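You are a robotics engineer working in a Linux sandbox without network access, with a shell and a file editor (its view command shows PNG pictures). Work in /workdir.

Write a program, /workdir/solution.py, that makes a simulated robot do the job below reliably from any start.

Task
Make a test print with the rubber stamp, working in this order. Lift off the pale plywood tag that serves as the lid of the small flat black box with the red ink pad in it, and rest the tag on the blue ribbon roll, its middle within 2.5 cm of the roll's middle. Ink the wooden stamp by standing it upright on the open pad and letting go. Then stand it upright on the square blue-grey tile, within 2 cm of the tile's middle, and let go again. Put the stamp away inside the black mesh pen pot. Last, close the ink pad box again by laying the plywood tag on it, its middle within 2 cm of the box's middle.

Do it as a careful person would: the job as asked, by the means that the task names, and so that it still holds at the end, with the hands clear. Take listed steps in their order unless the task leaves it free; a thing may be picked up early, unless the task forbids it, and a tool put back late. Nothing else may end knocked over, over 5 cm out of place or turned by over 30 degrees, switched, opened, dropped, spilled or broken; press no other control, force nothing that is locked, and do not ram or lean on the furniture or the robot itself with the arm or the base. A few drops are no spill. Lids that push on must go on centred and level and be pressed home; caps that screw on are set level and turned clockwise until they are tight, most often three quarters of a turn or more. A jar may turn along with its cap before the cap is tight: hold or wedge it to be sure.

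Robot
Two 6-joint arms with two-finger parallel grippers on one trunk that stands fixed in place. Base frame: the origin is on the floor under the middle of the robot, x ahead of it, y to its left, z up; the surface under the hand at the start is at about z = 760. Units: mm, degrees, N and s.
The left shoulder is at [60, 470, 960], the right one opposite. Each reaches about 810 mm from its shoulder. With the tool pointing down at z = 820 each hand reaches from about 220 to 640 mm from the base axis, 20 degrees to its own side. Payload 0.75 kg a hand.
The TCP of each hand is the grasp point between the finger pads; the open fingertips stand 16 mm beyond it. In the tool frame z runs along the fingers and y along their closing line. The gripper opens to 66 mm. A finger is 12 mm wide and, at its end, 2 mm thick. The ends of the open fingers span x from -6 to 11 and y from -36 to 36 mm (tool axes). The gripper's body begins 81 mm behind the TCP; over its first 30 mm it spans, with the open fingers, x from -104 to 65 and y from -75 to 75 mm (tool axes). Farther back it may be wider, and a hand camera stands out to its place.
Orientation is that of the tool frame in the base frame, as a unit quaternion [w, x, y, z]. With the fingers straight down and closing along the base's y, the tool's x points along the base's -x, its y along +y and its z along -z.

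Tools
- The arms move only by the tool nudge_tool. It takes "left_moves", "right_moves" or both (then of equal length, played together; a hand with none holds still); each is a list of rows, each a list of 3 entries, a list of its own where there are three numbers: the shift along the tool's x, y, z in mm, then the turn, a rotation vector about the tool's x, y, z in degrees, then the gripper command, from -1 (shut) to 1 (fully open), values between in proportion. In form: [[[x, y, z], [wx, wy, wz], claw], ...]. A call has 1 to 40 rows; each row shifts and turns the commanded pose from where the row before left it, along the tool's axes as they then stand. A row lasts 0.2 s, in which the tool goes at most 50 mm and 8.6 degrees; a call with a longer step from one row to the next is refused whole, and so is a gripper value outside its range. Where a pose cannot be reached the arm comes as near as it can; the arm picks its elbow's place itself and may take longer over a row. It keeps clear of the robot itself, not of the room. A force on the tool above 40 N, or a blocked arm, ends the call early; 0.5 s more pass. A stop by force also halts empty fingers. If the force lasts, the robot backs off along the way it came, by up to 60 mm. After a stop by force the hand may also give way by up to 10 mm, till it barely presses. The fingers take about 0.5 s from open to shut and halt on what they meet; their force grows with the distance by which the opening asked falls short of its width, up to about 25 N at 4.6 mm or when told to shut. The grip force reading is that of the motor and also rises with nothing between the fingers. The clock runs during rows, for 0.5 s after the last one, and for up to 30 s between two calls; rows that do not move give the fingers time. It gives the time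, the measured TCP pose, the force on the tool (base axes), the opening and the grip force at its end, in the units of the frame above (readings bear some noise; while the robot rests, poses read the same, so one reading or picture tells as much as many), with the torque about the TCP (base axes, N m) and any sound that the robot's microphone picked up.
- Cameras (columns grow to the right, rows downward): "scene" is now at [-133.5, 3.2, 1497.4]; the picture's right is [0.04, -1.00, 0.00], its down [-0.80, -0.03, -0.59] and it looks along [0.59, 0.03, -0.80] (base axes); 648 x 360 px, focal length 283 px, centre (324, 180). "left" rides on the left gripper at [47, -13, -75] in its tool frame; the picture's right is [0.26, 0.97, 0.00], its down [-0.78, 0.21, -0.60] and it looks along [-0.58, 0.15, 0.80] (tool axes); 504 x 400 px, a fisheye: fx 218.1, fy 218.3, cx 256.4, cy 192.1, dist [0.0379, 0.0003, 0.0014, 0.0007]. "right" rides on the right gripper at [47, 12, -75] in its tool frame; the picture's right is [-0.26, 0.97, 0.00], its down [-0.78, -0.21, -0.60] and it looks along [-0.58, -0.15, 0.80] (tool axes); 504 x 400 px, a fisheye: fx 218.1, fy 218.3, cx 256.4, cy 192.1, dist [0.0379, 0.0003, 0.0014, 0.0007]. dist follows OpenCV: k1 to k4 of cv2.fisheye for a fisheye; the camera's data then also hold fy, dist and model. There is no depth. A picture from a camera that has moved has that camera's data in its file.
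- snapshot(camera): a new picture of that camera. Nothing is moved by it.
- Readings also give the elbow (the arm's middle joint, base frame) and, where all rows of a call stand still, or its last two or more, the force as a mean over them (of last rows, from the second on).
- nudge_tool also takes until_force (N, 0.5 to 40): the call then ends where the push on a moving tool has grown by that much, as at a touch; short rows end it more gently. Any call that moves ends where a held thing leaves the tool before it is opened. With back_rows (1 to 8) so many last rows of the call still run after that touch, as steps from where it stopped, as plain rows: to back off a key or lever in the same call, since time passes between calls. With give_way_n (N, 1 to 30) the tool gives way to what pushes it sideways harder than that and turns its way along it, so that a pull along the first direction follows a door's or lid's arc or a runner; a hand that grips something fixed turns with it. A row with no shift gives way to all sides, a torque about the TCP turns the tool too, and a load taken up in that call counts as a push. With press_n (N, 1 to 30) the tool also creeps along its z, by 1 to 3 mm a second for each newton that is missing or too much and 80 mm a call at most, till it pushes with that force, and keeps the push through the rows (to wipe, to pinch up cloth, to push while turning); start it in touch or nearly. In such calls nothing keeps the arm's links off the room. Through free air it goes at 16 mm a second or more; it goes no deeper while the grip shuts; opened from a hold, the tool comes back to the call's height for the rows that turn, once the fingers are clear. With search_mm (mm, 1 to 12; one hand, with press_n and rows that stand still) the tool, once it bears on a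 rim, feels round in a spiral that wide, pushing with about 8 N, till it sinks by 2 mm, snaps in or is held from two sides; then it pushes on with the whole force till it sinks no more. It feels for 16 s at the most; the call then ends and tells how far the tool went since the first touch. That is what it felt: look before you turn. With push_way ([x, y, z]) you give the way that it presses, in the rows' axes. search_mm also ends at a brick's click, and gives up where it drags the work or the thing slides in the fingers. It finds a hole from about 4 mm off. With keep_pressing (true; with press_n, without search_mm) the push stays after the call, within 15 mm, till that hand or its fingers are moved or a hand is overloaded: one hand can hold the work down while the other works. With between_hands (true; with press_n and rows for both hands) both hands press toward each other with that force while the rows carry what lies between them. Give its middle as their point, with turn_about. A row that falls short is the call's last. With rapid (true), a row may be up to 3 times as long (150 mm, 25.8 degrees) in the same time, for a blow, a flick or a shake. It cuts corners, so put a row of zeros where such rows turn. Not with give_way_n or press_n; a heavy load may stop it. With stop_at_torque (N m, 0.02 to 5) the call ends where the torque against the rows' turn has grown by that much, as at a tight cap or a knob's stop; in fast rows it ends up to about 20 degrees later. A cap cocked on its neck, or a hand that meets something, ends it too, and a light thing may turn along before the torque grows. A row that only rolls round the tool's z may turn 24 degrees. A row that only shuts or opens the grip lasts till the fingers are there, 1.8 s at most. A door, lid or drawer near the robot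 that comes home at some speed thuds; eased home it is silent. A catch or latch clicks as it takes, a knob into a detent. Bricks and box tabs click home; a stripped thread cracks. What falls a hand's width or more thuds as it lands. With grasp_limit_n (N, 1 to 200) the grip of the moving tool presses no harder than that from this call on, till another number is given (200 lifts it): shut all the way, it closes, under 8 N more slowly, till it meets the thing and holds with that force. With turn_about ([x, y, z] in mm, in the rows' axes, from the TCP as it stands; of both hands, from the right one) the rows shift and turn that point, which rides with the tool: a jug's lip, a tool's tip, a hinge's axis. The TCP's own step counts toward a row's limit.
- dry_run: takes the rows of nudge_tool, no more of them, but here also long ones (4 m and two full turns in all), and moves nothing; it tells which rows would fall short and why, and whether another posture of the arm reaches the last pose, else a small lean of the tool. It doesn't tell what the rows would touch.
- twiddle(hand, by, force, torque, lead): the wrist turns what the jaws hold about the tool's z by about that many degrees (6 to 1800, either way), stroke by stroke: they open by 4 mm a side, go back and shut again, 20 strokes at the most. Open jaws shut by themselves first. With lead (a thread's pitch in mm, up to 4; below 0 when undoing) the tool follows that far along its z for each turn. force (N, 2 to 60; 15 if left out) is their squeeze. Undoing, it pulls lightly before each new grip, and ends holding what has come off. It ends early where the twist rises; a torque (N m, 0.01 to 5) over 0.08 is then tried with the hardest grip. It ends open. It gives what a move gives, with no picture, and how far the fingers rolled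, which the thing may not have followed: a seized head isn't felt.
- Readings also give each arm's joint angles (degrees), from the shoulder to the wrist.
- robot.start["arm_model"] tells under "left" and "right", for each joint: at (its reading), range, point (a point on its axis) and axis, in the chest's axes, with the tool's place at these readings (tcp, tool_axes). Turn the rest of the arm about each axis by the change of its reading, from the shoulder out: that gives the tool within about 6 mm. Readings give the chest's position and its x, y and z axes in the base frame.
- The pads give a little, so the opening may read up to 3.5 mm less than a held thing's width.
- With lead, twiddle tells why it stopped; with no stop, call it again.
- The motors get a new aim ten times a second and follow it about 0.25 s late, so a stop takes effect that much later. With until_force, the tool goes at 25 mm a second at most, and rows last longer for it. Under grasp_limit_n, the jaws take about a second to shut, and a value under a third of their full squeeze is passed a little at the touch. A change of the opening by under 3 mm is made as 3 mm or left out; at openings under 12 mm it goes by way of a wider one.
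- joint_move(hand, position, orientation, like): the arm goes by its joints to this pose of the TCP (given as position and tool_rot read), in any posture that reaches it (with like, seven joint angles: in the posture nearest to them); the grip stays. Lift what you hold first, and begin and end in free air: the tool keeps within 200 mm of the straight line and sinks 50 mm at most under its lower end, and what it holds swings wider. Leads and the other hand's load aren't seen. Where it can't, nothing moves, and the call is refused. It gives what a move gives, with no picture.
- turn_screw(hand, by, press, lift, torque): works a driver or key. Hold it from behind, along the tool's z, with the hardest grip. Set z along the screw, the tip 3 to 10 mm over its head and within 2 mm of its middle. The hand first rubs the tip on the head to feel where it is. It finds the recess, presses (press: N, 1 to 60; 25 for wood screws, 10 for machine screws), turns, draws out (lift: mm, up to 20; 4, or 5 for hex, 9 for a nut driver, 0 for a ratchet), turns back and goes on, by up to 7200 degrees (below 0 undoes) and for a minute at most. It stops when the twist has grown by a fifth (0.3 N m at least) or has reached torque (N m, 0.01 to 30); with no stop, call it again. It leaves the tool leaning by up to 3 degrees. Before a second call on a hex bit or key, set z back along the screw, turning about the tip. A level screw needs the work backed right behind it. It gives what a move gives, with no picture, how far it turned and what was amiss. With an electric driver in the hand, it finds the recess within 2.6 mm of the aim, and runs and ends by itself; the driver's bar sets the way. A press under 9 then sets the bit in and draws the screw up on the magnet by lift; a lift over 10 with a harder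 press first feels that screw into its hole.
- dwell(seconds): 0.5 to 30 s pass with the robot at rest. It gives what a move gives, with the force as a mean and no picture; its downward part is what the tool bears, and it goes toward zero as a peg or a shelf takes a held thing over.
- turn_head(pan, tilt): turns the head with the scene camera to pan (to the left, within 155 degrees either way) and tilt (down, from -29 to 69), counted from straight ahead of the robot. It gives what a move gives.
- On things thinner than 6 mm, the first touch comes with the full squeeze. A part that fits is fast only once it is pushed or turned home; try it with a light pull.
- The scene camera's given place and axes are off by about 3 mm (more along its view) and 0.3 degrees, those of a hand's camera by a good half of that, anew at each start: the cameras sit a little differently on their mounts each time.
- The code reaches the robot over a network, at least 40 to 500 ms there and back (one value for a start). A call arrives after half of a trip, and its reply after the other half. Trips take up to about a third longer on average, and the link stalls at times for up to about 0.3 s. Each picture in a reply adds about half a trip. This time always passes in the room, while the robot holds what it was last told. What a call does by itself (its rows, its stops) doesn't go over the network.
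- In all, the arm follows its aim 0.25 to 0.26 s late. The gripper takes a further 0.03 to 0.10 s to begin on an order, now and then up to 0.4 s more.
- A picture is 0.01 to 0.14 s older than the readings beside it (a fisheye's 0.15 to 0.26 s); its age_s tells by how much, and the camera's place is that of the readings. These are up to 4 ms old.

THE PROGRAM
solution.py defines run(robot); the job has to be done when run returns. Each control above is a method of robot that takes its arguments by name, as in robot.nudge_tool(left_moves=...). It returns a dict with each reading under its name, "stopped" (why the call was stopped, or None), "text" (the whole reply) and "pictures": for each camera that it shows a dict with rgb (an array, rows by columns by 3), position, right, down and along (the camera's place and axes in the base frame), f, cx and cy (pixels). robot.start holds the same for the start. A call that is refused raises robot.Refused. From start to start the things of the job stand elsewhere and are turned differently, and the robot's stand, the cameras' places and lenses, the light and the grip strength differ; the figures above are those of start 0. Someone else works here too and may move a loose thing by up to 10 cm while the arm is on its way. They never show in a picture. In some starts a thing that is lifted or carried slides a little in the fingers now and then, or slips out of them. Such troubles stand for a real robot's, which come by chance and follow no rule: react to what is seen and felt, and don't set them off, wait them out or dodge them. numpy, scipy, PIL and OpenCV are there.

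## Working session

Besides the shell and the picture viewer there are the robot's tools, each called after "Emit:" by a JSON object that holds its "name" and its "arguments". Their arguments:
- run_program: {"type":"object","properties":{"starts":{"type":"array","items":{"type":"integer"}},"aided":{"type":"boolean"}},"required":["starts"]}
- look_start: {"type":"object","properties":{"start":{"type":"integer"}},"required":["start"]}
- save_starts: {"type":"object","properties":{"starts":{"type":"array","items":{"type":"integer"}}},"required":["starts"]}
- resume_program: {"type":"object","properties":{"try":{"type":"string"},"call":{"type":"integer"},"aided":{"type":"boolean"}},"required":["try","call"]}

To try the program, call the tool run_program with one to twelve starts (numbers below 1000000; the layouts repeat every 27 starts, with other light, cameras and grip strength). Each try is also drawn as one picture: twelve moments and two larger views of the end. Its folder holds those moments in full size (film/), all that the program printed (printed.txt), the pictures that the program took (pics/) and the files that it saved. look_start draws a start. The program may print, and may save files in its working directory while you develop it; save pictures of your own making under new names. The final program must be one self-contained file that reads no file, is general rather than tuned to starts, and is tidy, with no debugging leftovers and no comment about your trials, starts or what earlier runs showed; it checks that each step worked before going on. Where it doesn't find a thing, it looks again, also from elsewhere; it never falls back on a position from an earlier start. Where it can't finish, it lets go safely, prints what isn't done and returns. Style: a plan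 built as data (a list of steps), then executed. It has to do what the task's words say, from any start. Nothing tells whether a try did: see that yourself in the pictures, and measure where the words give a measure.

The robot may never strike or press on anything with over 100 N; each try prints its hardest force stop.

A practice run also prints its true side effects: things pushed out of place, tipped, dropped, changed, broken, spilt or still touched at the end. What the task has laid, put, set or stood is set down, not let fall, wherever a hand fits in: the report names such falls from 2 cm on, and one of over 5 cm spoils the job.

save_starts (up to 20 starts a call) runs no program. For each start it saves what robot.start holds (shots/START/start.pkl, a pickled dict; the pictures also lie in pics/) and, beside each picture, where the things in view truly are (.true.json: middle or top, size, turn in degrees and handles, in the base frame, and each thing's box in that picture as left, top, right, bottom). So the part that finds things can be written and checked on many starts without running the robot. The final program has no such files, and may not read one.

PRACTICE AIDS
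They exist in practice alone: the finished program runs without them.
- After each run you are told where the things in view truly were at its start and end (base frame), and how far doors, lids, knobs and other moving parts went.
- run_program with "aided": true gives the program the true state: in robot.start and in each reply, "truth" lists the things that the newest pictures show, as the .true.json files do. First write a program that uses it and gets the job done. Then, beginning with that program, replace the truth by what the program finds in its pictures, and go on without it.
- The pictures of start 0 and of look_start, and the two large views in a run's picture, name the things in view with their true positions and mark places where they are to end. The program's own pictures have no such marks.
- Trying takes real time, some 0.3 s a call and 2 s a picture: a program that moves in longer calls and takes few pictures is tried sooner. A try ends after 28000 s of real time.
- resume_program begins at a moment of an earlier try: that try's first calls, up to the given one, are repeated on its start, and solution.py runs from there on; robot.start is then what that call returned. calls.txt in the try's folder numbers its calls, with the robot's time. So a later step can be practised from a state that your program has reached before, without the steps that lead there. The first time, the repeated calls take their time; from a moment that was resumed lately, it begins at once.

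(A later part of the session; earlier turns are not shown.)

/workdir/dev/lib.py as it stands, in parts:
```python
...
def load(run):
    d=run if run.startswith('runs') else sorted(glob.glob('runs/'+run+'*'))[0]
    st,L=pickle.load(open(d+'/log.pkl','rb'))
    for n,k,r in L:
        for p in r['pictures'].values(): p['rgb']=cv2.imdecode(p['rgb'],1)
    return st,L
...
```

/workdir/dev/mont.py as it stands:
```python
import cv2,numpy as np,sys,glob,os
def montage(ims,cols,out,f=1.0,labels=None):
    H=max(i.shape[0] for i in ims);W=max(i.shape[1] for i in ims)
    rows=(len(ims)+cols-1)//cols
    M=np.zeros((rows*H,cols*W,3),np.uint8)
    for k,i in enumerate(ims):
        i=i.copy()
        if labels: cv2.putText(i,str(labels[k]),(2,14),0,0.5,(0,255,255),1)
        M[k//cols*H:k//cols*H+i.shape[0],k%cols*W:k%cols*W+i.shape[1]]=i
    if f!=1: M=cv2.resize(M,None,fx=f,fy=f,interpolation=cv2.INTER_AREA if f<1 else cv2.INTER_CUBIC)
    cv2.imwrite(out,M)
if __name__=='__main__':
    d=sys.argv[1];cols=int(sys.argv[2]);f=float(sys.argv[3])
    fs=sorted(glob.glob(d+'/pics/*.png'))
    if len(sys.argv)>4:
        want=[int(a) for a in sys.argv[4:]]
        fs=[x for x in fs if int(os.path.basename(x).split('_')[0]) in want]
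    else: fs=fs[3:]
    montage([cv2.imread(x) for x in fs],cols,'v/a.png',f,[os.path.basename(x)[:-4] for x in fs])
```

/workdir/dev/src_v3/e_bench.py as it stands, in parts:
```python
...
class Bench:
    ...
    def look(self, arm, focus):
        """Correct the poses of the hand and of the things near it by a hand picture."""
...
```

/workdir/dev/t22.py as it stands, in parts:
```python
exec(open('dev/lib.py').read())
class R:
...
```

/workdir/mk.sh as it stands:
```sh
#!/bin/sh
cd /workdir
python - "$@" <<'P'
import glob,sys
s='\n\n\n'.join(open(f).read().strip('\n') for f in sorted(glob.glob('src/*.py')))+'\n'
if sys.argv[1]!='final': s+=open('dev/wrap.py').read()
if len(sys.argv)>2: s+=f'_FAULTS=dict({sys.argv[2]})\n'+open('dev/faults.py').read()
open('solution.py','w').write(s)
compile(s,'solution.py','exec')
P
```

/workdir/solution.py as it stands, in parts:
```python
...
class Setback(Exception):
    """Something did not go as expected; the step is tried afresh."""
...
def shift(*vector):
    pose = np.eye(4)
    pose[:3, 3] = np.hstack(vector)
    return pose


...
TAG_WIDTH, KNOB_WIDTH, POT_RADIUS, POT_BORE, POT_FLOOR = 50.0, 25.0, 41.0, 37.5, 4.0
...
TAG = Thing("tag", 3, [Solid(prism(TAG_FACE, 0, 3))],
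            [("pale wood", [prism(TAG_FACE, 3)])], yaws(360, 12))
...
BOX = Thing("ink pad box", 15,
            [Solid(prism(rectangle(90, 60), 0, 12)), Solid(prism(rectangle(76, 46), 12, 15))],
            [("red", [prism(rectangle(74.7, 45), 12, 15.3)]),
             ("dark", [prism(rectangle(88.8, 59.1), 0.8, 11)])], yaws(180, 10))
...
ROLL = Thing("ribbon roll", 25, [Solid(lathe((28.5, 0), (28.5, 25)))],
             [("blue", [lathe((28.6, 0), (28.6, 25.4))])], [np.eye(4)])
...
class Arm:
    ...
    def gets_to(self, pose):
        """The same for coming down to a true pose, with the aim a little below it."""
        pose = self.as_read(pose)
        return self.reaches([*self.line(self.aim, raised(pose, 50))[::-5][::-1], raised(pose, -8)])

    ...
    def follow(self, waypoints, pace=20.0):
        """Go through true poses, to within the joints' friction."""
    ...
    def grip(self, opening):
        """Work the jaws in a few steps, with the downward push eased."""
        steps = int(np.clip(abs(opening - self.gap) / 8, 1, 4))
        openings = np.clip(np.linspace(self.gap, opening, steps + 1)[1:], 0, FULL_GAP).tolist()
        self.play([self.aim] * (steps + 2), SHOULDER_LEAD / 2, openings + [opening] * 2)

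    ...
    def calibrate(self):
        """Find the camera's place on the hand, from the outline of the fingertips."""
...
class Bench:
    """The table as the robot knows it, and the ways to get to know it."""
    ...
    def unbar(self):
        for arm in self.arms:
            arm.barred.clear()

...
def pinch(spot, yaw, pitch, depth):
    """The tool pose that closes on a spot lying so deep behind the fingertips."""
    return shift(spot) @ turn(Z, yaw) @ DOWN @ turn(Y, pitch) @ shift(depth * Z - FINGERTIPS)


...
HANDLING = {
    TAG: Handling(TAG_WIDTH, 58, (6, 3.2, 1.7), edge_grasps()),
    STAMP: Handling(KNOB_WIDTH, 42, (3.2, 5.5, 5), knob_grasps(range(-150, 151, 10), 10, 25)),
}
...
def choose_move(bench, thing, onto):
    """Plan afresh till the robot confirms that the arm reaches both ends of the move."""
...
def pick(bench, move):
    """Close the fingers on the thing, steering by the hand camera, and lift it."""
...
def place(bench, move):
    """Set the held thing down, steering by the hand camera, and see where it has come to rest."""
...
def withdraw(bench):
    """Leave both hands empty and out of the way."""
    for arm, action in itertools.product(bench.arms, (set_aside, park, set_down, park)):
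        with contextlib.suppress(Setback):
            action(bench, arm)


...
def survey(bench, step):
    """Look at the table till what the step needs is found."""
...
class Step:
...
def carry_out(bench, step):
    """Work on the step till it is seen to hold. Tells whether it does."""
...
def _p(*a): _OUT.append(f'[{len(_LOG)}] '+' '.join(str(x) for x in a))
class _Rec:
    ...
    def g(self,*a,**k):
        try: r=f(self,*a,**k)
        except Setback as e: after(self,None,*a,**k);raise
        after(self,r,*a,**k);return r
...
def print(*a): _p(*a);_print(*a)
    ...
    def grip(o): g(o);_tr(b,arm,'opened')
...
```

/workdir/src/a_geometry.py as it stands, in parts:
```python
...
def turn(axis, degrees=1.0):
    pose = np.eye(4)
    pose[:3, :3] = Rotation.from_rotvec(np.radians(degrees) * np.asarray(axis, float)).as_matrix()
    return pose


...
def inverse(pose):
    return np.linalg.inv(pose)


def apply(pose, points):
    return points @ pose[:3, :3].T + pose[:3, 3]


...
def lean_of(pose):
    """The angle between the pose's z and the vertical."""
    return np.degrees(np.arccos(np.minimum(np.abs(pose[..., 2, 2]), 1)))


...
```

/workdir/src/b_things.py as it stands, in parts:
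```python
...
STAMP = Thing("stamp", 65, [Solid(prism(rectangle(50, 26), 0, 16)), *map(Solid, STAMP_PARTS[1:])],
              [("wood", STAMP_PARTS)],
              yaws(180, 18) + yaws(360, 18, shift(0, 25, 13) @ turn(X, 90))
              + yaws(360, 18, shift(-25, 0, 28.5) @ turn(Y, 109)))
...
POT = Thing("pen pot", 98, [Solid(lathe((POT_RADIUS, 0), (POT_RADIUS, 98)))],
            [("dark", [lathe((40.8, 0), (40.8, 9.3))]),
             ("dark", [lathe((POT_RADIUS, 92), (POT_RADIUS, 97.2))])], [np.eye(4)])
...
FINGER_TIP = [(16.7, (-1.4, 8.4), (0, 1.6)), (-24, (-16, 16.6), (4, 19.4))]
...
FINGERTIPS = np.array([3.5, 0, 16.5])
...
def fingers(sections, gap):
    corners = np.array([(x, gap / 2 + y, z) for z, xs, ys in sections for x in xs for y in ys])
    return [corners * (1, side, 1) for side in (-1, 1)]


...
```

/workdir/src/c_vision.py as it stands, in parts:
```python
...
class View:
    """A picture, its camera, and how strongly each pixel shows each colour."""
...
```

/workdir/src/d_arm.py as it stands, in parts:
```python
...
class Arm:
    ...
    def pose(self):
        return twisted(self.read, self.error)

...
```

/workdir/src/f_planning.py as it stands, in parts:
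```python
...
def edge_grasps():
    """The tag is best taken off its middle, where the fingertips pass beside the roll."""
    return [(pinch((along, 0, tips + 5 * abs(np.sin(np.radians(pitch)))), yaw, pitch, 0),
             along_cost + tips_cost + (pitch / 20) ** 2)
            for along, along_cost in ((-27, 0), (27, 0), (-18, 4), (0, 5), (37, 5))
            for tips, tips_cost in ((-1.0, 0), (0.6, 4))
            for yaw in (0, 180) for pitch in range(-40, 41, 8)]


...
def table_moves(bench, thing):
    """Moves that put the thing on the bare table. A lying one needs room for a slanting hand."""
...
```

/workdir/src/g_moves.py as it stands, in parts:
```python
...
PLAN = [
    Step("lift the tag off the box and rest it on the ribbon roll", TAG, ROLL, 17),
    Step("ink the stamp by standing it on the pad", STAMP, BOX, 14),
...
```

```bash
cd /workdir && for s in 311 55 58 61; do echo == $s; grep -E "TRUTH before rib|TRUTH risen" runs/025_start$s/dbg.txt | grep -A1 "before rib" | grep TRUTH | sed 's/plywood g//; s/ribbon ro//; s/\.0//g' | cut -c1-150; done; grep -vE "TRUTH|calib" runs/025_start58/dbg.txt | grep -B7 -A3 -E "Setback" | cut -c1-175
```

```text
== 311
[46] TRUTH before ll  [267, 79, 787] tilt 2 z [784, 790] | ribbon ro [269, 87, 773] tilt 0 z [760, 785] read z 796.9
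[50] TRUTH risen  [267, 79, 786] tilt 0 z [785, 788] |  [269, 87, 772] tilt 0 z [760, 785] read z 854.3
[147] TRUTH before ll  [269, 78, 787] tilt 1 z [785, 789] | ribbon ro [269, 87, 773] tilt 0 z [760, 785] read z 798
[151] TRUTH risen  [269, 78, 786] tilt 0 z [785, 788] |  [269, 87, 772] tilt 0 z [760, 785] read z 859.1
[237] TRUTH before ll  [268, 78, 787] tilt 0 z [785, 789] | ribbon ro [269, 87, 773] tilt 0 z [760, 785] read z 797.7
[241] TRUTH risen  [268, 78, 786] tilt 0 z [785, 788] |  [269, 87, 772] tilt 0 z [760, 785] read z 858.1
== 55
[40] TRUTH before ll  [260, 28, 787] tilt 1 z [785, 789] | ribbon ro [260, 37, 773] tilt 0 z [760, 785] read z 802.1
[44] TRUTH risen  [260, 28, 786] tilt 0 z [785, 788] |  [260, 37, 772] tilt 0 z [760, 785] read z 864.1
[132] TRUTH before ll  [267, 42, 787] tilt 1 z [784, 790] | ribbon ro [260, 37, 773] tilt 1 z [760, 786] read z 801.3
[136] TRUTH risen  [266, 40, 787] tilt 0 z [785, 788] |  [260, 37, 772] tilt 0 z [760, 785] read z 854.9
[233] TRUTH before ll  [268, 39, 787] tilt 2 z [784, 790] | ribbon ro [260, 37, 773] tilt 0 z [760, 785] read z 801.2
[237] TRUTH risen  [267, 36, 787] tilt 0 z [785, 788] |  [260, 37, 772] tilt 0 z [760, 785] read z 857.5
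== 58
[67] TRUTH before ll  [271, 118, 787] tilt 1 z [785, 789] | ribbon ro [269, 128, 772] tilt 0 z [760, 785] read z 804.7
[71] TRUTH risen  [271, 118, 787] tilt 0 z [785, 788] |  [269, 128, 772] tilt 0 z [760, 785] read z 864.6
[159] TRUTH before ll  [273, 132, 790] tilt 7 z [782, 797] | ribbon ro [269, 128, 773] tilt 0 z [760, 785] read z 796.7
[163] TRUTH risen  [272, 132, 787] tilt 0 z [785, 788] |  [269, 128, 772] tilt 0 z [760, 785] read z 861.1
[341] TRUTH before ll  [273, 133, 790] tilt 9 z [781, 799] | ribbon ro [269, 128, 772] tilt 0 z [760, 785] read z 795.7
[345] TRUTH risen  [272, 132, 787] tilt 0 z [785, 788] |  [269, 128, 772] tilt 0 z [760, 785] read z 858.8
== 61
[44] TRUTH before ll  [279, 39, 787] tilt 3 z [784, 791] | ribbon ro [270, 41, 774] tilt 3 z [759, 788] read z 799.5
[48] TRUTH risen  [278, 41, 787] tilt 0 z [785, 788] |  [269, 42, 772] tilt 0 z [760, 785] read z 857.4
[132] TRUTH before ll  [278, 37, 787] tilt 2 z [784, 790] | ribbon ro [270, 41, 773] tilt 2 z [760, 787] read z 799.8
[136] TRUTH risen  [278, 39, 787] tilt 0 z [785, 788] |  [269, 41, 772] tilt 0 z [760, 785] read z 856.5
[222] TRUTH before ll  [278, 37, 787] tilt 2 z [784, 791] | ribbon ro [270, 41, 773] tilt 2 z [760, 787] read z 799.2
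[226] TRUTH risen  [278, 39, 787] tilt 0 z [785, 788] |  [270, 41, 772] tilt 0 z [760, 785] read z 855.8
[10]  look left tag ribb:50/51 tile:144/144 pen :165/178 tag:177/177 ink :172/257 x5 err [-8.8  7.8  4.  -1.1  3.7  0.6] [421.    1.8 775. ] y-0 l0
[16]   lower [ 0.2 -1.7 13.  -0.6 -0.3  0.1] lead [ 1.8 -1.9  7.2]
[17]  look left tag tile:102/104 pen :72/79 tag:175/177 ink :159/215 x1 err [-8.5  7.8  2.8 -0.9  3.7  0.8] [420.9   1.5 775. ] y-0 l0
[25]   lower [-0.6 -0.   0.4 -0.5 -0.4 -0.1] lead [ 0.6 -2.2  6.3]
[26]  look left tag tile:39/43 pen :41/47 tag:174/177 ink :79/120 x1 err [-8.2  8.   3.2 -0.7  4.   1. ] [421.    1.6 775.1] y-0 l0
[27]   grip 0 48.7 [394.9   2.  793.4]
[29] STOPPED stopped in row 6 (left hand): the held thing left the tool; the commanded pose is now the measured one
[29] Setback: the tag slipped out of the fingers
[30]   grip 25.0 25.2 [386.4  11.4 859.7]
[31] handnote ribb? [259.8 129.6 760. ] y2 l0 | tag [386.6  48.9 770.2] y-74 l11
[33] survey ribb [259.8 129.6 760. ] y2 l0 | tile [ 400.6 -108.8  760. ] y17 l0 | pen  [445.6  99.6 760. ] y8 l0 | ink  [421.6   1.8 760. ] y-0 l0 | stam [ 269.2 -155.4  760. 
--
[193]   lower [ 1.5 -4.1  8.2 -1.3 -0.8  0.2] lead [ 1.6 -6.1  7.8]
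[194]  look left tag ribb:23/91 ink :28/28 tag:171/177 x1 err [-11.2   9.2   2.6  -0.4   3.1   1.4] [263.8 135.9 785. ] y87 l0
[202]   lower [-0.4  0.7  0.5 -1.1 -0.8  0. ] lead [ 1.3 -5.7  8.8]
[203]  look left tag ribb:22/68 ink :11/11 tag:172/177 x1 err [-11.    9.5   2.6  -0.3   3.1   1.5] [263.9 136.1 785. ] y87 l0
[204]   grip 0 48.7 [264.9 164.3 799.8]
[207]  load tag:144/162 gap 48.7 grasp [28.1  0.5 15.2] z [ 22.8  -1.  -52.5]
[207]  look left ink pad box tile:46/49 pen :90/144 ink :116/118 stam:24/28 x1 err [-8.6 10.2 -0.7 -1.2  3.4  1.5] [419.    1.4 760.1] y0 l0
[207] Setback: there is no room to put the tag down
[207] PLAN left tag -> None cost 0.5 grasp [28.1  0.5 15.2] lean 24 [305. -25. 760.] y30 l0
[210]  load tag:153/160 gap 48.7 grasp [28.7  0.5 15.6] z [ 20.6  -1.4 -53.4]
[210]  look left None ribb:42/45 tile:109/109 pen :14/16 ink :348/355 stam:49/60 x1 err [-9.4 11.4 -1.  -0.8  3.   1.7] 
--
[279]  look left tag tile:197/198 pen :112/118 ink :171/310 tag:174/177 x1 err [-8.6  9.6  2.6 -1.3  4.   1.2] [420.1   2.9 775. ] y1 l0
[285]   lower [ 0.  -0.9 11.7 -1.  -0.4  0.2] lead [ 0.3 -6.2 11.7]
[286]  look left tag tile:105/106 pen :81/94 ink :169/223 tag:176/177 x1 err [-9.1  9.2  2.6 -1.1  3.6  1.4] [420.1   2.8 775. ] y1 l0
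[294]   lower [ 0.1  2.2 -0.8 -0.3 -0.1  0.4] lead [ 0.8 -1.7  8. ]
[295]  look left tag tile:34/40 pen :42/48 ink :131/173 tag:174/177 x1 err [-8.8  8.9  2.8 -1.   3.7  1.5] [420.1   2.9 775. ] y1 l0
[296]   grip 0 49.0 [395.8   3.3 791. ]
[297] STOPPED stopped in row 7 (left hand): the held thing left the tool; the commanded pose is now the measured one
[297] Setback: the tag slipped out of the fingers
[298]   grip 25.0 25.2 [393.1   6.4 831.7]
[299] handnote ribb? [260.5 131.1 760. ] y-3 l0 | tag [412.3   5.8 775. ] y-1 l0
[301] survey ribb [260.5 131.1 760. ] y-3 l0 | tile [ 401.3 -107.5  759.9] y17 l0 | pen  [443.6 100.6 759.9] y9 l0 | ink  [419.9   3.7 760.1] y1 l0 | stam [ 265.7 -153.2  760.
--
[348] PLAN left tag -> ink pad box cost 5.2 grasp [-40.3   0.   12.6] lean 40 [ 0.  0. 15.] y0 l0
[352]  look left tag ribb:16/75 pen :157/178 ink :181/219 tag:175/177 x1 err [-1.7  3.6  9.2 -2.6  1.3  1.5] [260.9 136.3 785. ] y-90 l0
[356]   lower [-0.3 -0.7 13.2 -1.  -0.3  0.1] lead [0.7 0.5 6.6]
[357]  look left tag ribb:17/75 pen :84/89 ink :47/64 tag:174/177 x1 err [ 0.1  3.2  7.9 -2.9  1.1  1.7] [261.3 136.2 785. ] y-90 l0
[365]   lower [ 1.3 -1.8  0.9 -1.1 -1.3  0.2] lead [ 4.  -5.1  7.6]
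[366]  look left tag pen :43/52 tag:151/153 x6 err [ 2.7  3.4  7.5 -2.6  0.9  1.9] [260.4 138.4 795.2] y-92 l24
[370]   lower [ 2.5 -2.5 15.7 -0.9 -0.9  0.3] lead [ 4.6 -3.2  7. ]
[370] Setback: the left arm can't get any lower
[372] survey ribb [259.9 131.7 760. ] y-2 l0 | tile [ 401.2 -107.9  759.9] y17 l0 | pen  [441.7  98.5 759.9] y10 l0 | ink  [416.7   7.9 760. ] y-4 l0 | stam [ 265.7 -153.2  76
[372] PLAN left tag -> ink pad box cost 7.8 grasp [32.8  0.  15.5] lean 8 [ 0.  0. 15.] y180 l0
[376]  look left tag ribb:33/36 pen :216/223 ink :44/44 tag:174/177 x1 err [-8.2  8.   2.8 -0.7  2.9  1.8] [260.6 136.  786.1] y-92 l1
```

```bash
cd /workdir && cat > dev/sliptest.py <<'E'

def _grasps(along):
    return [(pinch((along,0,-1+5*abs(np.sin(np.radians(p)))),y,p,0),(p/20)**2) for y in (0,180) for p in range(-40,41,8)]
def _run(robot):
    b=Bench(robot)
    for a in b.arms: a.follow([a.parking]);a.calibrate()
    home=Step('back',TAG,BOX,13);res=[]
    for along in [-23,-27,23,27]*4:
        keep=HANDLING[TAG].grasps
        if not carry_out(b,home): break
        HANDLING[TAG].grasps=_grasps(along)
        _p('ALONG',along)
        try:
            m=choose_move(b,TAG,BOX)
            pick(b,m)
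            m.arm.follow([shift(-60,30,20)@m.arm.pose]);place(b,m);res.append(f'{along}:ok')
        except Setback as e:
            res.append(f'{along}:{e}');_p('FAIL',e);b.seen.clear()
            if isinstance(e,Slip): b.fallen.add(TAG)
        HANDLING[TAG].grasps=keep
    withdraw(b);print(' | '.join(res))
E
./mk.sh dev && cat dev/sliptest.py >> solution.py; sed -n 24,34p runs/018_start303/calls.txt | tr '\n' ';'; grep -B4 -A1 "slipped" runs/012_start4/dbg.txt | cut -c1-160; grep -B6 "Setback" runs/025_start55/dbg.txt | cut -c1-160
```

```text
24 24.9 s snapshot;25 26.9 s nudge_tool;26 29.3 s nudge_tool;27 31.1 s nudge_tool;28 31.2 s snapshot;29 37.3 s nudge_tool;30 37.4 s snapshot;31 38.5 s dry_run;32 38.7 s dry_run;33 43.8 s nudge_tool;34 43.9 s snapshot;[16]   lower [-0.4  0.1 -0.7 -0.4  0.3  0. ] lead [-1.1 -3.1  6.1]
[17]  look left tag tile:48/50 pen :5/50 tag:169/177 ink :85/128 x1 err [ 2.4  7.8  3.6 -1.3  3.8  1.8] [432.    2.3 775. ] y1 l0
[18]   grip 0 48.8 [410.8   1.6 790.7]
[19] STOPPED stopped in row 7 (left hand): the held thing left the tool; the commanded pose is now the measured one
[19] Setback: the tag slipped out of the fingers
[20]   grip 25.0 25.1 [408.4   6.1 831. ]
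--
[37]  look left tag tile:46/48 pen :166/174 ink :59/71 tag:170/177 x1 err [ 3.5  7.5  3.3 -1.   3.6  0.2] [425.6   6.7 775.1] y1 l0
[38]   grip 0 48.8 [403.5   6.5 790.9]
[39] (practice: belief of grasp shifted by [ -6.   0. -13.])
[39] (practice: dropping the tag from 78 mm at [348.  58.])
[41] Setback: the tag slipped out of the fingers
[42]   grip 25.0 25.1 [352.2  66.5 863.8]
--
[55]   lower [ 0.8 -0.7  1.3 -0.8 -0.7  0.3] lead [ 3.8 -2.7 14.4]
[56]  look left tag tile:50/53 pen :109/140 ink :183/211 tag:141/148 x1 err [ 6.   5.4  4.  -1.5  2.8  0.4] [418.4  66.4 767.6] y-22 l10
[57]   grip 0 48.8 [441.4  59.1 786. ]
[58] (practice: dropping the tag from 62 mm at [428.  65.])
[60] Setback: the tag slipped out of the fingers
[61]   grip 25.0 25.1 [432.9  70.  852.6]
[250]   lower [ 0.1  1.   5.2  0.4 -0.2  0.3] lead [0.2 4.2 6.2]
[251]  look right tag ribb:21/119 pen :206/221 ink :58/90 stam:54/58 tag:149/152 x1 err [ 2.  11.1  0.2 -0.1 -3.2  0.6] [271.6  40.5 785. ] y8 l0
[257]   lower [ 0.5 -2.1  0.8 -0.1  0.  -0.1] lead [1.4 0.3 3. ]
[258]  look right tag ribb:20/119 pen :199/216 ink :61/110 stam:35/36 tag:137/148 x1 err [ 2.  11.   0.7 -0.1 -3.   0.9] [271.6  40.4 785. ] y8 l0
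[259]   grip 0 48.8 [299.8  43.3 802.8]
[260] STOPPED stopped in row 7 (right hand): the held thing left the tool; the commanded pose is now the measured one
[260] Setback: the tag slipped out of the fingers
```

Emit:
{"name": "run_program", "arguments": {"starts": [55,58,61], "aided": true}}

```text
start 55: the program ran to its end; ended at 792 s after 660 calls; force stops 0; side effects: ink pad was pushed out of place; picture: runs/026_start55/film.png
truly, at the start (base frame, mm): plywood gift tag middle [430.0, -50.0, 776.0], turned 0.0 degrees; ribbon roll middle [260.0, 37.0, 772.0], turned -167.0 degrees; rubber stamp middle [273.0, -156.0, 792.0], turned -90.0 degrees; ink pad middle [430.0, -50.0, 767.0], turned 0.0 degrees; drip tile middle [410.0, -278.0, 763.0], turned 90.0 degrees; pen pot middle [422.0, 104.0, 809.0], turned -2.0 degrees; ribbon end middle [242.0, 15.0, 773.0], its own corners [[232.0, 31.0, 760.0], [257.0, 4.0, 760.0], [257.0, 4.0, 785.0], [232.0, 31.0, 785.0]], 18% lying open
truly, at the end (base frame, mm): plywood gift tag middle [408.0, -101.0, 776.0], turned 1.0 degrees; ribbon roll middle [260.0, 37.0, 772.0], turned -167.0 degrees; rubber stamp middle [273.0, -156.0, 792.0], turned -90.0 degrees; ink pad middle [411.0, -102.0, 767.0], turned 0.0 degrees; drip tile middle [410.0, -278.0, 763.0], turned 90.0 degrees; pen pot middle [422.0, 104.0, 809.0], turned -2.0 degrees; glued petal middle [589.0, 538.0, 954.0], its own corners [[596.0, 546.0, 949.0], [581.0, 547.0, 963.0], [579.0, 531.0, 962.0], [595.0, 529.0, 949.0]], 82% lying open; glued petal middle [601.0, 511.0, 954.0], its own corners [[598.0, 521.0, 948.0], [589.0, 509.0, 963.0], [603.0, 499.0, 963.0], [612.0, 512.0, 950.0]], 84% lying open; glued petal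 middle [597.0, 535.0, 965.0], its own corners [[600.0, 543.0, 958.0], [593.0, 543.0, 977.0], [593.0, 527.0, 977.0], [600.0, 527.0, 958.0]], 44% lying open; flower heart middle [526.0, 379.0, 766.0], turned -7.0 degrees; glued petal middle [615.0, 516.0, 966.0], its own corners [[607.0, 519.0, 958.0], [606.0, 513.0, 978.0], [623.0, 512.0, 979.0], [624.0, 518.0, 959.0]], 40% lying open; sponge middle [545.0, -380.0, 776.0]; glued petal middle [605.0, 561.0, 954.0], its own corners [[615.0, 558.0, 949.0], [608.0, 573.0, 962.0], [593.0, 566.0, 962.0], [600.0, 551.0, 949.0]], 83% lying open; glued petal middle [616.0, 555.0, 966.0], its own corners [[625.0, 551.0, 959.0], [624.0, 558.0, 979.0], [607.0, 557.0, 978.0], [608.0, 551.0, 958.0]], 39% lying open; finished flower middle [621.0, 535.0, 868.0], turned -90.0 degrees; glued petal middle [636.0, 535.0, 967.0], its own corners [[633.0, 527.0, 959.0], [639.0, 527.0, 979.0], [638.0, 543.0, 979.0], [633.0, 543.0, 959.0]], 38% lying open
-23:the tag has turned in the fingers | -27:ok | 23:ok | 27:ok | -23:ok | -27:ok | 23:ok | 27:ok | -23:ok | -27:ok | 23:ok | 27:ok | -23:ok | -27:ok | 23:ok | 27:ok

start 58: the program ran to its end; ended at 105 s after 92 calls; force stops 0; side effects: none; picture: runs/026_start58/film.png
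truly, at the start (base frame, mm): plywood gift tag middle [430.0, 0.0, 776.0], turned 0.0 degrees; ribbon roll middle [269.0, 128.0, 772.0], turned -149.0 degrees; rubber stamp middle [274.0, -156.0, 792.0], turned -90.0 degrees; ink pad middle [430.0, 0.0, 767.0], turned 0.0 degrees; drip tile middle [411.0, -110.0, 763.0], turned 109.0 degrees; pen pot middle [453.0, 97.0, 809.0], turned -27.0 degrees; ribbon end middle [259.0, 102.0, 773.0], its own corners [[244.0, 113.0, 760.0], [277.0, 96.0, 760.0], [277.0, 96.0, 785.0], [244.0, 113.0, 785.0]], 18% lying open; ribbon offcut middle [576.0, -249.0, 761.0], its own corners [[560.0, -239.0, 762.0], [565.0, -258.0, 762.0], [590.0, -253.0, 761.0], [588.0, -245.0, 761.0]], 100% lying open; sponge middle [545.0, -330.0, 776.0]; ribbon flower middle [618.0, 194.0, 775.0], turned -90.0 degrees; flower heart middle [526.0, 429.0, 766.0], turned -7.0 degrees; flower heart middle [566.0, 398.0, 766.0], turned 0.0 degrees
truly, at the end (base frame, mm): plywood gift tag middle [431.0, 8.0, 776.0], turned -3.0 degrees; ribbon roll middle [269.0, 128.0, 772.0], turned -149.0 degrees; rubber stamp middle [274.0, -156.0, 792.0], turned -90.0 degrees; ink pad middle [428.0, 7.0, 767.0], turned -4.0 degrees; drip tile middle [411.0, -110.0, 763.0], turned 109.0 degrees; pen pot middle [453.0, 97.0, 809.0], turned -27.0 degrees; ribbon end middle [259.0, 102.0, 773.0], its own corners [[244.0, 113.0, 760.0], [277.0, 96.0, 760.0], [277.0, 96.0, 785.0], [244.0, 113.0, 785.0]], 18% lying open; ribbon petal middle [675.0, 111.0, 762.0], its own corners [[674.0, 123.0, 761.0], [667.0, 105.0, 762.0], [679.0, 103.0, 761.0], [684.0, 116.0, 761.0]], 100% lying open; ribbon flower middle [618.0, 194.0, 775.0], turned -90.0 degrees; ribbon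 petal middle [701.0, 75.0, 763.0], its own corners [[704.0, 88.0, 761.0], [691.0, 73.0, 763.0], [698.0, 63.0, 763.0], [713.0, 78.0, 761.0]], 100% lying open; ribbon petal middle [697.0, 115.0, 762.0], its own corners [[684.0, 120.0, 760.0], [695.0, 105.0, 762.0], [708.0, 109.0, 766.0], [695.0, 128.0, 763.0]], 100% lying open; glued petal middle [687.0, 150.0, 774.0], its own corners [[680.0, 159.0, 776.0], [688.0, 138.0, 782.0], [695.0, 136.0, 773.0], [689.0, 162.0, 765.0]], 74% lying open; sponge middle [545.0, -330.0, 776.0]; ribbon petal middle [725.0, 109.0, 763.0], its own corners [[733.0, 97.0, 764.0], [730.0, 123.0, 762.0], [717.0, 110.0, 762.0], [717.0, 98.0, 762.0]], 100% lying open; glued petal middle [717.0, 186.0, 767.0], its own corners [[691.0, 186.0, 765.0], [733.0, 177.0, 772.0], [727.0, 194.0, 770.0], [708.0, 197.0, 766.0]], 100% lying open; ribbon end middle [771.0, -2.0, 772.0], its own corners [[765.0, 31.0, 760.0], [721.0, -3.0, 760.0], [720.0, 1.0, 785.0], [765.0, 31.0, 785.0]], 16% lying open
Traceback (most recent call last):
  File "solution.py", line 1413, in run
    try: _run(_Rec(robot))
         ~~~~^^^^^^^^^^^^^
  File "solution.py", line 1431, in _run
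    pick(b,m)
    ~~~~^^^^^
  File "solution.py", line 1127, in pick
    arm, thing, handling = move.arm, move.thing, HANDLING[move.thing]
                           ^^^^^^^^
AttributeError: 'NoneType' object has no attribute 'arm'

start 61: the program ran to its end; ended at 798 s after 641 calls; force stops 0; side effects: ink pad was pushed out of place; picture: runs/026_start61/film.png
truly, at the start (base frame, mm): plywood gift tag middle [430.0, 50.0, 776.0], turned 0.0 degrees; ribbon roll middle [269.0, 42.0, 772.0], turned 5.0 degrees; rubber stamp middle [241.0, -89.0, 792.0], turned -90.0 degrees; ink pad middle [430.0, 50.0, 767.0], turned 0.0 degrees; drip tile middle [368.0, -144.0, 763.0], turned 18.0 degrees; pen pot middle [352.0, 261.0, 809.0], turned -14.0 degrees; ribbon end middle [289.0, 61.0, 773.0], its own corners [[298.0, 44.0, 760.0], [276.0, 74.0, 760.0], [276.0, 74.0, 785.0], [298.0, 44.0, 785.0]], 17% lying open; sponge middle [545.0, -280.0, 776.0]; ribbon offcut middle [576.0, -198.0, 761.0], its own corners [[560.0, -188.0, 762.0], [566.0, -208.0, 762.0], [590.0, -203.0, 761.0], [588.0, -195.0, 761.0]], 100% lying open
truly, at the end (base frame, mm): plywood gift tag middle [401.0, 110.0, 776.0], turned -1.0 degrees; ribbon roll middle [269.0, 42.0, 772.0], turned 5.0 degrees; rubber stamp middle [241.0, -89.0, 792.0], turned -90.0 degrees; ink pad middle [403.0, 111.0, 767.0], turned 0.0 degrees; drip tile middle [368.0, -144.0, 763.0], turned 18.0 degrees; pen pot middle [352.0, 261.0, 809.0], turned -14.0 degrees; flower heart middle [526.0, 479.0, 766.0], turned -7.0 degrees; sponge middle [545.0, -280.0, 776.0]; flower heart middle [566.0, 448.0, 766.0], turned 0.0 degrees; glue gun plug middle [570.0, -600.0, 803.0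], turned -90.0 degrees; finished flower middle [621.0, 635.0, 868.0], turned -90.0 degrees; hot glue stick middle [658.0, -295.0, 767.0], turned 0.0 degrees
-23:ok | -27:ok | 23:ok | 27:ok | -23:ok | -27:ok | 23:ok | 27:ok | -23:ok | -27:ok | 23:ok | 27:ok | -23:ok | -27:ok | 23:ok | 27:ok
```

```bash
cd /workdir && sed -i 's/for along in \[-23,-27,23,27\]\*4:/for along in [-27,-23]*7:/; s/            pick(b,m)/            if not m: raise Setback("none")\n            pick(b,m)/' dev/sliptest.py && ./mk.sh dev && cat dev/sliptest.py >> solution.py; grep -E "load|FAIL|ALONG" runs/026_start55/dbg.txt | head -14 | cut -c1-120;  grep -E "load|FAIL|ALONG" runs/026_start58/dbg.txt | head -14 | cut -c1-120
```

```text
[6] ALONG -23
[31]  load tag:150/157 gap 48.8 grasp [-28.   -0.3  20.2] z [ 21.4   0.6 -53.1]
[31] FAIL the tag has turned in the fingers
[36]  load tag:141/155 gap 48.8 grasp [-28.3  -0.1  20.5] z [ 21.3   0.5 -53.2]
[52] ALONG -27
[73]  load tag:155/163 gap 48.8 grasp [-24.7  -0.5  16.6] z [ -0.8   0.9 -57.3]
[87] ALONG 23
[112]  load tag:141/144 gap 48.8 grasp [24.2 -0.2 17. ] z [  8.3   1.4 -56.7]
[130] ALONG 27
[153]  load tag:129/133 gap 48.8 grasp [28.4 -0.3 17.3] z [  8.6   1.6 -56.6]
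[169] ALONG -23
[194]  load tag:155/163 gap 48.8 grasp [-20.6  -0.3  14.4] z [ -0.3   0.9 -57.3]
[210] ALONG -27
[235]  load tag:153/163 gap 48.8 grasp [-24.8  -0.2  15.5] z [  3.4   0.4 -57.2]
[6] ALONG -23
[31]  load tag:133/164 gap 48.7 grasp [-22.   -0.2  15.5] z [  7.3   0.  -56.8]
[49] ALONG -27
[76]  load tag:133/161 gap 48.7 grasp [-26.3  -0.9  16.5] z [ 11.5   1.4 -56.1]
[92] ALONG 23
```

Emit:
{"name": "run_program", "arguments": {"starts": [58], "aided": true}}

```text
start 58: the program ran to its end; ended at 415 s after 368 calls; force stops 0; side effects: none; picture: runs/027_start58/film.png
truly, at the start (base frame, mm): plywood gift tag middle [430.0, 0.0, 776.0], turned 0.0 degrees; ribbon roll middle [269.0, 128.0, 772.0], turned -149.0 degrees; rubber stamp middle [274.0, -156.0, 792.0], turned -90.0 degrees; ink pad middle [430.0, 0.0, 767.0], turned 0.0 degrees; drip tile middle [411.0, -110.0, 763.0], turned 109.0 degrees; pen pot middle [453.0, 97.0, 809.0], turned -27.0 degrees; ribbon end middle [259.0, 102.0, 773.0], its own corners [[244.0, 113.0, 760.0], [277.0, 96.0, 760.0], [277.0, 96.0, 785.0], [244.0, 113.0, 785.0]], 18% lying open; ribbon offcut middle [576.0, -249.0, 761.0], its own corners [[560.0, -239.0, 762.0], [565.0, -258.0, 762.0], [590.0, -253.0, 761.0], [588.0, -245.0, 761.0]], 100% lying open; sponge middle [545.0, -330.0, 776.0]; ribbon flower middle [618.0, 194.0, 775.0], turned -90.0 degrees; flower heart middle [526.0, 429.0, 766.0], turned -7.0 degrees; flower heart middle [566.0, 398.0, 766.0], turned 0.0 degrees
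truly, at the end (base frame, mm): plywood gift tag middle [432.0, 38.0, 776.0], turned -18.0 degrees; ribbon roll middle [269.0, 128.0, 772.0], turned -149.0 degrees; rubber stamp middle [274.0, -156.0, 792.0], turned -90.0 degrees; ink pad middle [425.0, 37.0, 767.0], turned -19.0 degrees; drip tile middle [411.0, -110.0, 763.0], turned 109.0 degrees; pen pot middle [450.0, 109.0, 809.0], turned -36.0 degrees; flower heart middle [526.0, 429.0, 766.0], turned -7.0 degrees; sponge middle [545.0, -330.0, 776.0]; flower heart middle [566.0, 398.0, 766.0], turned 0.0 degrees; ribbon end middle [259.0, 102.0, 773.0], its own corners [[244.0, 113.0, 760.0], [277.0, 96.0, 760.0], [277.0, 96.0, 785.0], [244.0, 113.0, 785.0]], 18% lying open; ribbon offcut middle [576.0, -249.0, 761.0], its own corners [[560.0, -239.0, 762.0], [565.0, -258.0, 762.0], [590.0, -253.0, 761.0], [588.0, -245.0, 761.0]], 100% lying open; glue gun plug middle [570.0, -650.0, 803.0], turned -90.0 degrees; hot glue stick middle [658.0, -345.0, 767.0], turned 0.0 degrees; hot glue stick middle [672.0, -345.0, 767.0], turned 0.0 degrees
-27:ok | -23:ok | -27:ok | -23:ok | -27:ok | -23:ok | -27:ok | -23:ok | -27:ok | -23:none | -27:none | -23:none | -27:none | -23:none
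```

```bash
cd /workdir && sed -i 's|along_cost + tips_cost + (pitch / 20) \*\* 2)|along_cost + tips_cost + (pitch / 14) ** 2)|' src/f_planning.py && cat > dev/leantest.py <<'E'

def _run(robot):
    b=Bench(robot)
    for a in b.arms: a.follow([a.parking]);a.calibrate()
    home=Step('back',TAG,ROLL,-1);res=[];keep=HANDLING[TAG].grasps
    survey(b,home);m=next(table_moves(b,TAG));pick(b,m);place(b,m)
    for i,pitch in enumerate([40,-40,32,-32,24,-24,40,-40,0]):
        for arm in b.arms:
            if not arm.load and arm.opening<KNOB_WIDTH: arm.grip(58)
        b.seen.clear();b.unbar();survey(b,home)
        HANDLING[TAG].grasps=[(g,c) for g,c in keep if abs(np.degrees(np.arcsin(g[2,0]))-pitch)<1]
        _p('PITCH',pitch)
        try:
            m=None
            for k in table_moves(b,TAG):
                if all(k.arm.gets_to(t) for t in k.tools): m=k;break
            if not m: raise Setback('none')
            _p('MOVE',m.arm.name,m.grasp[:3,3],m.cost)
            n=len(_LOG);pick(b,m);n=len(_LOG)-n;place(b,m);res.append(f'{pitch}:ok{n}')
        except Setback as e:
            res.append(f'{pitch}:{e}');_p('FAIL',e);withdraw(b)
        HANDLING[TAG].grasps=keep
    withdraw(b);print(' | '.join(res))
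E
./mk.sh dev && cat dev/leantest.py >> solution.py
```

```text
(no output)
```

Emit:
{"name": "run_program", "arguments": {"starts": [311,62,63], "aided": true}}

```text
start 311: the program ran to its end; ended at 312 s after 268 calls; force stops 0; side effects: none; picture: runs/028_start311/film.png
truly, at the start (base frame, mm): plywood gift tag middle [430.0, -50.0, 776.0], turned 0.0 degrees; ribbon roll middle [269.0, 87.0, 772.0], turned 150.0 degrees; rubber stamp middle [267.0, -93.0, 792.0], turned -90.0 degrees; ink pad middle [430.0, -50.0, 767.0], turned 0.0 degrees; drip tile middle [485.0, -227.0, 763.0], turned 154.0 degrees; pen pot middle [379.0, 76.0, 809.0], turned -48.0 degrees; ribbon end middle [241.0, 83.0, 773.0], its own corners [[244.0, 102.0, 760.0], [244.0, 65.0, 760.0], [245.0, 65.0, 785.0], [244.0, 102.0, 785.0]], 18% lying open; ribbon offcut middle [576.0, -298.0, 761.0], its own corners [[560.0, -288.0, 762.0], [566.0, -308.0, 762.0], [590.0, -303.0, 761.0], [588.0, -295.0, 761.0]], 100% lying open; sponge middle [545.0, -380.0, 776.0]
truly, at the end (base frame, mm): plywood gift tag middle [281.0, -3.0, 761.0], turned 120.0 degrees; ribbon roll middle [269.0, 87.0, 772.0], turned 150.0 degrees; rubber stamp middle [267.0, -93.0, 792.0], turned -90.0 degrees; ink pad middle [430.0, -53.0, 767.0], turned 2.0 degrees; drip tile middle [485.0, -227.0, 763.0], turned 154.0 degrees; pen pot middle [452.0, 81.0, 809.0], turned -49.0 degrees; flower heart middle [526.0, 379.0, 766.0], turned -7.0 degrees; sponge middle [545.0, -380.0, 776.0]; flower heart middle [566.0, 348.0, 766.0], turned 0.0 degrees; glued petal middle [636.0, 535.0, 967.0], its own corners [[633.0, 527.0, 959.0], [639.0, 527.0, 979.0], [638.0, 543.0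, 979.0], [633.0, 543.0, 959.0]], 38% lying open; ribbon end middle [241.0, 83.0, 773.0], its own corners [[244.0, 102.0, 760.0], [244.0, 65.0, 760.0], [245.0, 65.0, 785.0], [244.0, 102.0, 785.0]], 18% lying open; ribbon offcut middle [576.0, -298.0, 761.0], its own corners [[560.0, -288.0, 762.0], [566.0, -308.0, 762.0], [590.0, -303.0, 761.0], [588.0, -295.0, 761.0]], 100% lying open; hot glue stick middle [658.0, -395.0, 767.0], turned 0.0 degrees; hot glue stick middle [672.0, -395.0, 767.0], turned 0.0 degrees; glue gun plug middle [570.0, -700.0, 803.0], turned -90.0 degrees
40:none | -40:the left arm can't get any lower | 32:none | -32:ok22 | 24:ok20 | -24:ok22 | 40:none | -40:none | 0:ok22

start 62: the program ran to its end; ended at 349 s after 314 calls; force stops 0; side effects: none; picture: runs/028_start62/film.png
truly, at the start (base frame, mm): plywood gift tag middle [430.0, -50.0, 776.0], turned 0.0 degrees; ribbon roll middle [292.0, 28.0, 772.0], turned -163.0 degrees; rubber stamp middle [370.0, -178.0, 792.0], turned -90.0 degrees; ink pad middle [430.0, -50.0, 767.0], turned 0.0 degrees; drip tile middle [464.0, -181.0, 763.0], turned -134.0 degrees; pen pot middle [380.0, 171.0, 809.0], turned -109.0 degrees; ribbon end middle [276.0, 5.0, 773.0], its own corners [[264.0, 20.0, 760.0], [291.0, -5.0, 760.0], [292.0, -5.0, 785.0], [264.0, 20.0, 785.0]], 17% lying open; ribbon offcut middle [576.0, -298.0, 761.0], its own corners [[560.0, -288.0, 762.0], [566.0, -308.0, 762.0], [590.0, -303.0, 761.0], [588.0, -295.0, 761.0]], 100% lying open; sponge middle [545.0, -380.0, 776.0]
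truly, at the end (base frame, mm): plywood gift tag middle [330.0, -50.0, 761.0], turned 150.0 degrees; ribbon roll middle [292.0, 28.0, 772.0], turned -163.0 degrees; rubber stamp middle [370.0, -178.0, 792.0], turned -90.0 degrees; ink pad middle [430.0, -50.0, 767.0], turned 0.0 degrees; drip tile middle [464.0, -181.0, 763.0], turned -134.0 degrees; pen pot middle [380.0, 171.0, 809.0], turned -109.0 degrees; flower heart middle [526.0, 379.0, 766.0], turned -7.0 degrees; sponge middle [545.0, -380.0, 776.0]; flower heart middle [566.0, 348.0, 766.0], turned 0.0 degrees; ribbon offcut middle [576.0, -298.0, 761.0], its own corners [[560.0, -288.0, 762.0], [566.0, -308.0, 762.0], [590.0, -303.0, 761.0], [588.0, -295.0, 761.0]], 100% lying open; hot glue stick middle [658.0, -395.0, 767.0], turned 0.0 degrees; hot glue stick middle [672.0, -395.0, 767.0], turned 0.0 degrees
40:none | -40:ok31 | 32:ok20 | -32:ok18 | 24:ok20 | -24:ok21 | 40:none | -40:none | 0:ok22

start 63: the program ran to its end; ended at 439 s after 340 calls; force stops 0; side effects: none; picture: runs/028_start63/film.png
truly, at the start (base frame, mm): plywood gift tag middle [430.0, 50.0, 776.0], turned 0.0 degrees; ribbon roll middle [295.0, 114.0, 772.0], turned -79.0 degrees; rubber stamp middle [327.0, -77.0, 792.0], turned -90.0 degrees; ink pad middle [430.0, 50.0, 767.0], turned 0.0 degrees; drip tile middle [499.0, -64.0, 763.0], turned -36.0 degrees; pen pot middle [438.0, 308.0, 809.0], turned 45.0 degrees; ribbon end middle [316.0, 96.0, 773.0], its own corners [[301.0, 85.0, 760.0], [328.0, 110.0, 760.0], [328.0, 111.0, 785.0], [301.0, 85.0, 785.0]], 15% lying open; sponge middle [545.0, -280.0, 776.0]; ribbon offcut middle [576.0, -198.0, 761.0], its own corners [[560.0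, -188.0, 762.0], [566.0, -208.0, 762.0], [590.0, -203.0, 761.0], [588.0, -195.0, 761.0]], 100% lying open
truly, at the end (base frame, mm): plywood gift tag middle [284.0, -148.0, 761.0], turned 30.0 degrees; ribbon roll middle [295.0, 114.0, 772.0], turned -79.0 degrees; rubber stamp middle [327.0, -77.0, 792.0], turned -90.0 degrees; ink pad middle [430.0, 51.0, 767.0], turned -1.0 degrees; drip tile middle [499.0, -64.0, 763.0], turned -36.0 degrees; pen pot middle [438.0, 308.0, 809.0], turned 45.0 degrees; flower heart middle [526.0, 479.0, 766.0], turned -7.0 degrees; sponge middle [545.0, -280.0, 776.0]; flower heart middle [566.0, 448.0, 766.0], turned 0.0 degrees; ribbon end middle [316.0, 96.0, 773.0], its own corners [[301.0, 85.0, 760.0], [328.0, 110.0, 760.0], [328.0, 111.0, 785.0], [301.0, 85.0, 785.0]], 15% lying open; glue gun plug middle [570.0, -600.0, 803.0], turned -90.0 degrees; hot glue stick middle [658.0, -295.0, 767.0], turned 0.0 degrees; ribbon flower middle [618.0, 244.0, 775.0], turned -90.0 degrees; hot glue stick middle [672.0, -295.0, 767.0], turned 0.0 degrees
40:none | -40:ok18 | 32:ok20 | -32:ok21 | 24:ok20 | -24:ok20 | 40:none | -40:ok20 | 0:ok22
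```

```bash
cd /workdir && cat > dev/t23.py <<'E'
exec(open('dev/lib.py').read())
st,L=load('019_start311')
class R:
    start=st
    def snapshot(s,camera):
        return {'pictures':{camera:s.pic}}
def pic(n):
    j=json.load(open(f'runs/018_start311/pics/{n}.json'));j['rgb']=cv2.imread(f'runs/018_start311/pics/{n}.png')[...,::-1];return j
r=R();b=Bench(r);a=b.arms[0];m0=a.mount.copy()
r.pic=pic('002_left');a.calibrate();a.gap=58.9
for stale in (1,0):
    b.poses={POT:shift(381,76,760),TAG:shift(311,93,760)@turn(Z,89),BOX:shift(432,-52,760),STAMP:shift(269,-94,760)@turn(Z,90)}
    if stale: b.poses[ROLL]=shift(271,86,760)
    a.sighted=False;a.error=np.zeros(6)
    for n in ('068','078','091','098','108','115','125'):
        r.pic=pic(n+'_left');a.read=View(r.pic).pose@inverse(m0)
        b.look(a,TAG);G=inverse(b.poses[TAG])@a.pose
        tips=apply(G,np.vstack(fingers(FINGER_TIP[:1],58.9)))
        print(n,'err',a.error,'tool in tag',G[:3,3],'tipmid',apply(G,FINGERTIPS),'lowest',tips[:4,2].min().round(1),tips[4:,2].min().round(1),'tag',b.poses[TAG][:3,3],f'l{lean_of(b.poses[TAG]):.0f}')
print([g[:3,3] for g,c in edge_grasps() if abs(lean_of(g)-40)<1 and c<14][:8])
E
python dev/t23.py
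```

```text
068 err [30.58  8.09  9.95 -3.24  4.17  1.03] tool in tag [ 70.2    9.06 124.02] tipmid [ 56.2    8.7  114.62] lowest 109.3 112.8 tag [323.72  96.63 759.98] l0
078 err [40.2  10.14  9.4  -2.53  4.17  0.81] tool in tag [34.5  -4.32 35.16] tipmid [21.15 -4.42 24.85] lowest 21.3 21.8 tag [331.72 100.01 759.96] l0
091 err [49.54 11.82  9.46 -2.9   3.63  0.85] tool in tag [36.81 -1.25 15.6 ] tipmid [23.17 -1.56  5.69] lowest 3.0 1.4 tag [338.66 101.23 759.9 ] l0
098 err [52.22 11.9   9.65 -2.39  3.94  0.87] tool in tag [35.83  3.22 37.98] tipmid [22.52  3.43 27.62] lowest 23.8 24.8 tag [343.99 101.58 759.88] l0
108 err [57.61 12.6   9.21 -2.83  3.65  0.92] tool in tag [35.73 -2.5  14.97] tipmid [22.22 -2.45  4.87] lowest 1.6 1.4 tag [347.74 102.21 759.84] l0
115 err [59.01 12.44  9.77 -2.36  3.62  0.93] tool in tag [35.32  0.49 38.05] tipmid [21.89  0.54 27.84] lowest 24.5 24.5 tag [350.33 102.29 759.83] l0
125 err [62.79 13.7   9.36 -2.8   3.68  0.86] tool in tag [37.38  0.51 14.8 ] tipmid [23.79  0.5   4.81] lowest 1.3 1.5 tag [352.26 102.77 759.78] l0
068 err [16.24  3.72 10.49 -3.2   4.21  3.9 ] tool in tag [ 70.02   8.79 124.54] tipmid [ 56.04   8.45 115.11] lowest 109.7 113.3 tag [312.64  92.69 759.99] l0
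078 err [18.97  3.63  9.42 -2.54  4.79  4.12] tool in tag [34.47 -4.78 35.14] tipmid [21.13 -4.75 24.83] lowest 20.9 22.1 tag [311.98  93.15 759.99] l0
091 err [20.74  4.16  9.56 -3.04  3.79  4.3 ] tool in tag [36.85 -1.32 15.63] tipmid [23.2  -1.6   5.72] lowest 3.0 1.6 tag [311.98  93.28 759.98] l0
098 err [18.8   3.66  9.68 -2.6   4.06  4.24] tool in tag [35.91  3.1  37.93] tipmid [22.58  3.34 27.59] lowest 23.6 24.9 tag [312.55  93.29 759.97] l0
108 err [20.02  4.08  9.33 -2.98  3.7   4.31] tool in tag [35.76 -2.54 14.97] tipmid [22.24 -2.47  4.88] lowest 1.5 1.5 tag [312.19  93.35 759.95] l0
115 err [19.14  3.62  9.85 -2.5   3.7   4.28] tool in tag [35.35  0.4  38.02] tipmid [21.91  0.47 27.82] lowest 24.4 24.5 tag [312.42  93.32 759.95] l0
125 err [20.39  4.29  9.53 -2.89  3.72  4.36] tool in tag [37.38  0.47 14.85] tipmid [23.8   0.48  4.85] lowest 1.2 1.6 tag [312.09  93.21 759.91] l0
[array([-34.92,   0.  ,  17.1 ]), array([-13.71,   0.  ,  12.6 ]), array([-19.08,  -0.  ,  17.1 ]), array([-40.29,   0.  ,  12.6 ]), array([-34.92,   0.  ,  18.7 ]), array([-13.71,   0.  ,  14.2 ]), array([-19.08,  -0.  ,  18.7 ]), array([-40.29,   0.  ,  14.2 ])]
```

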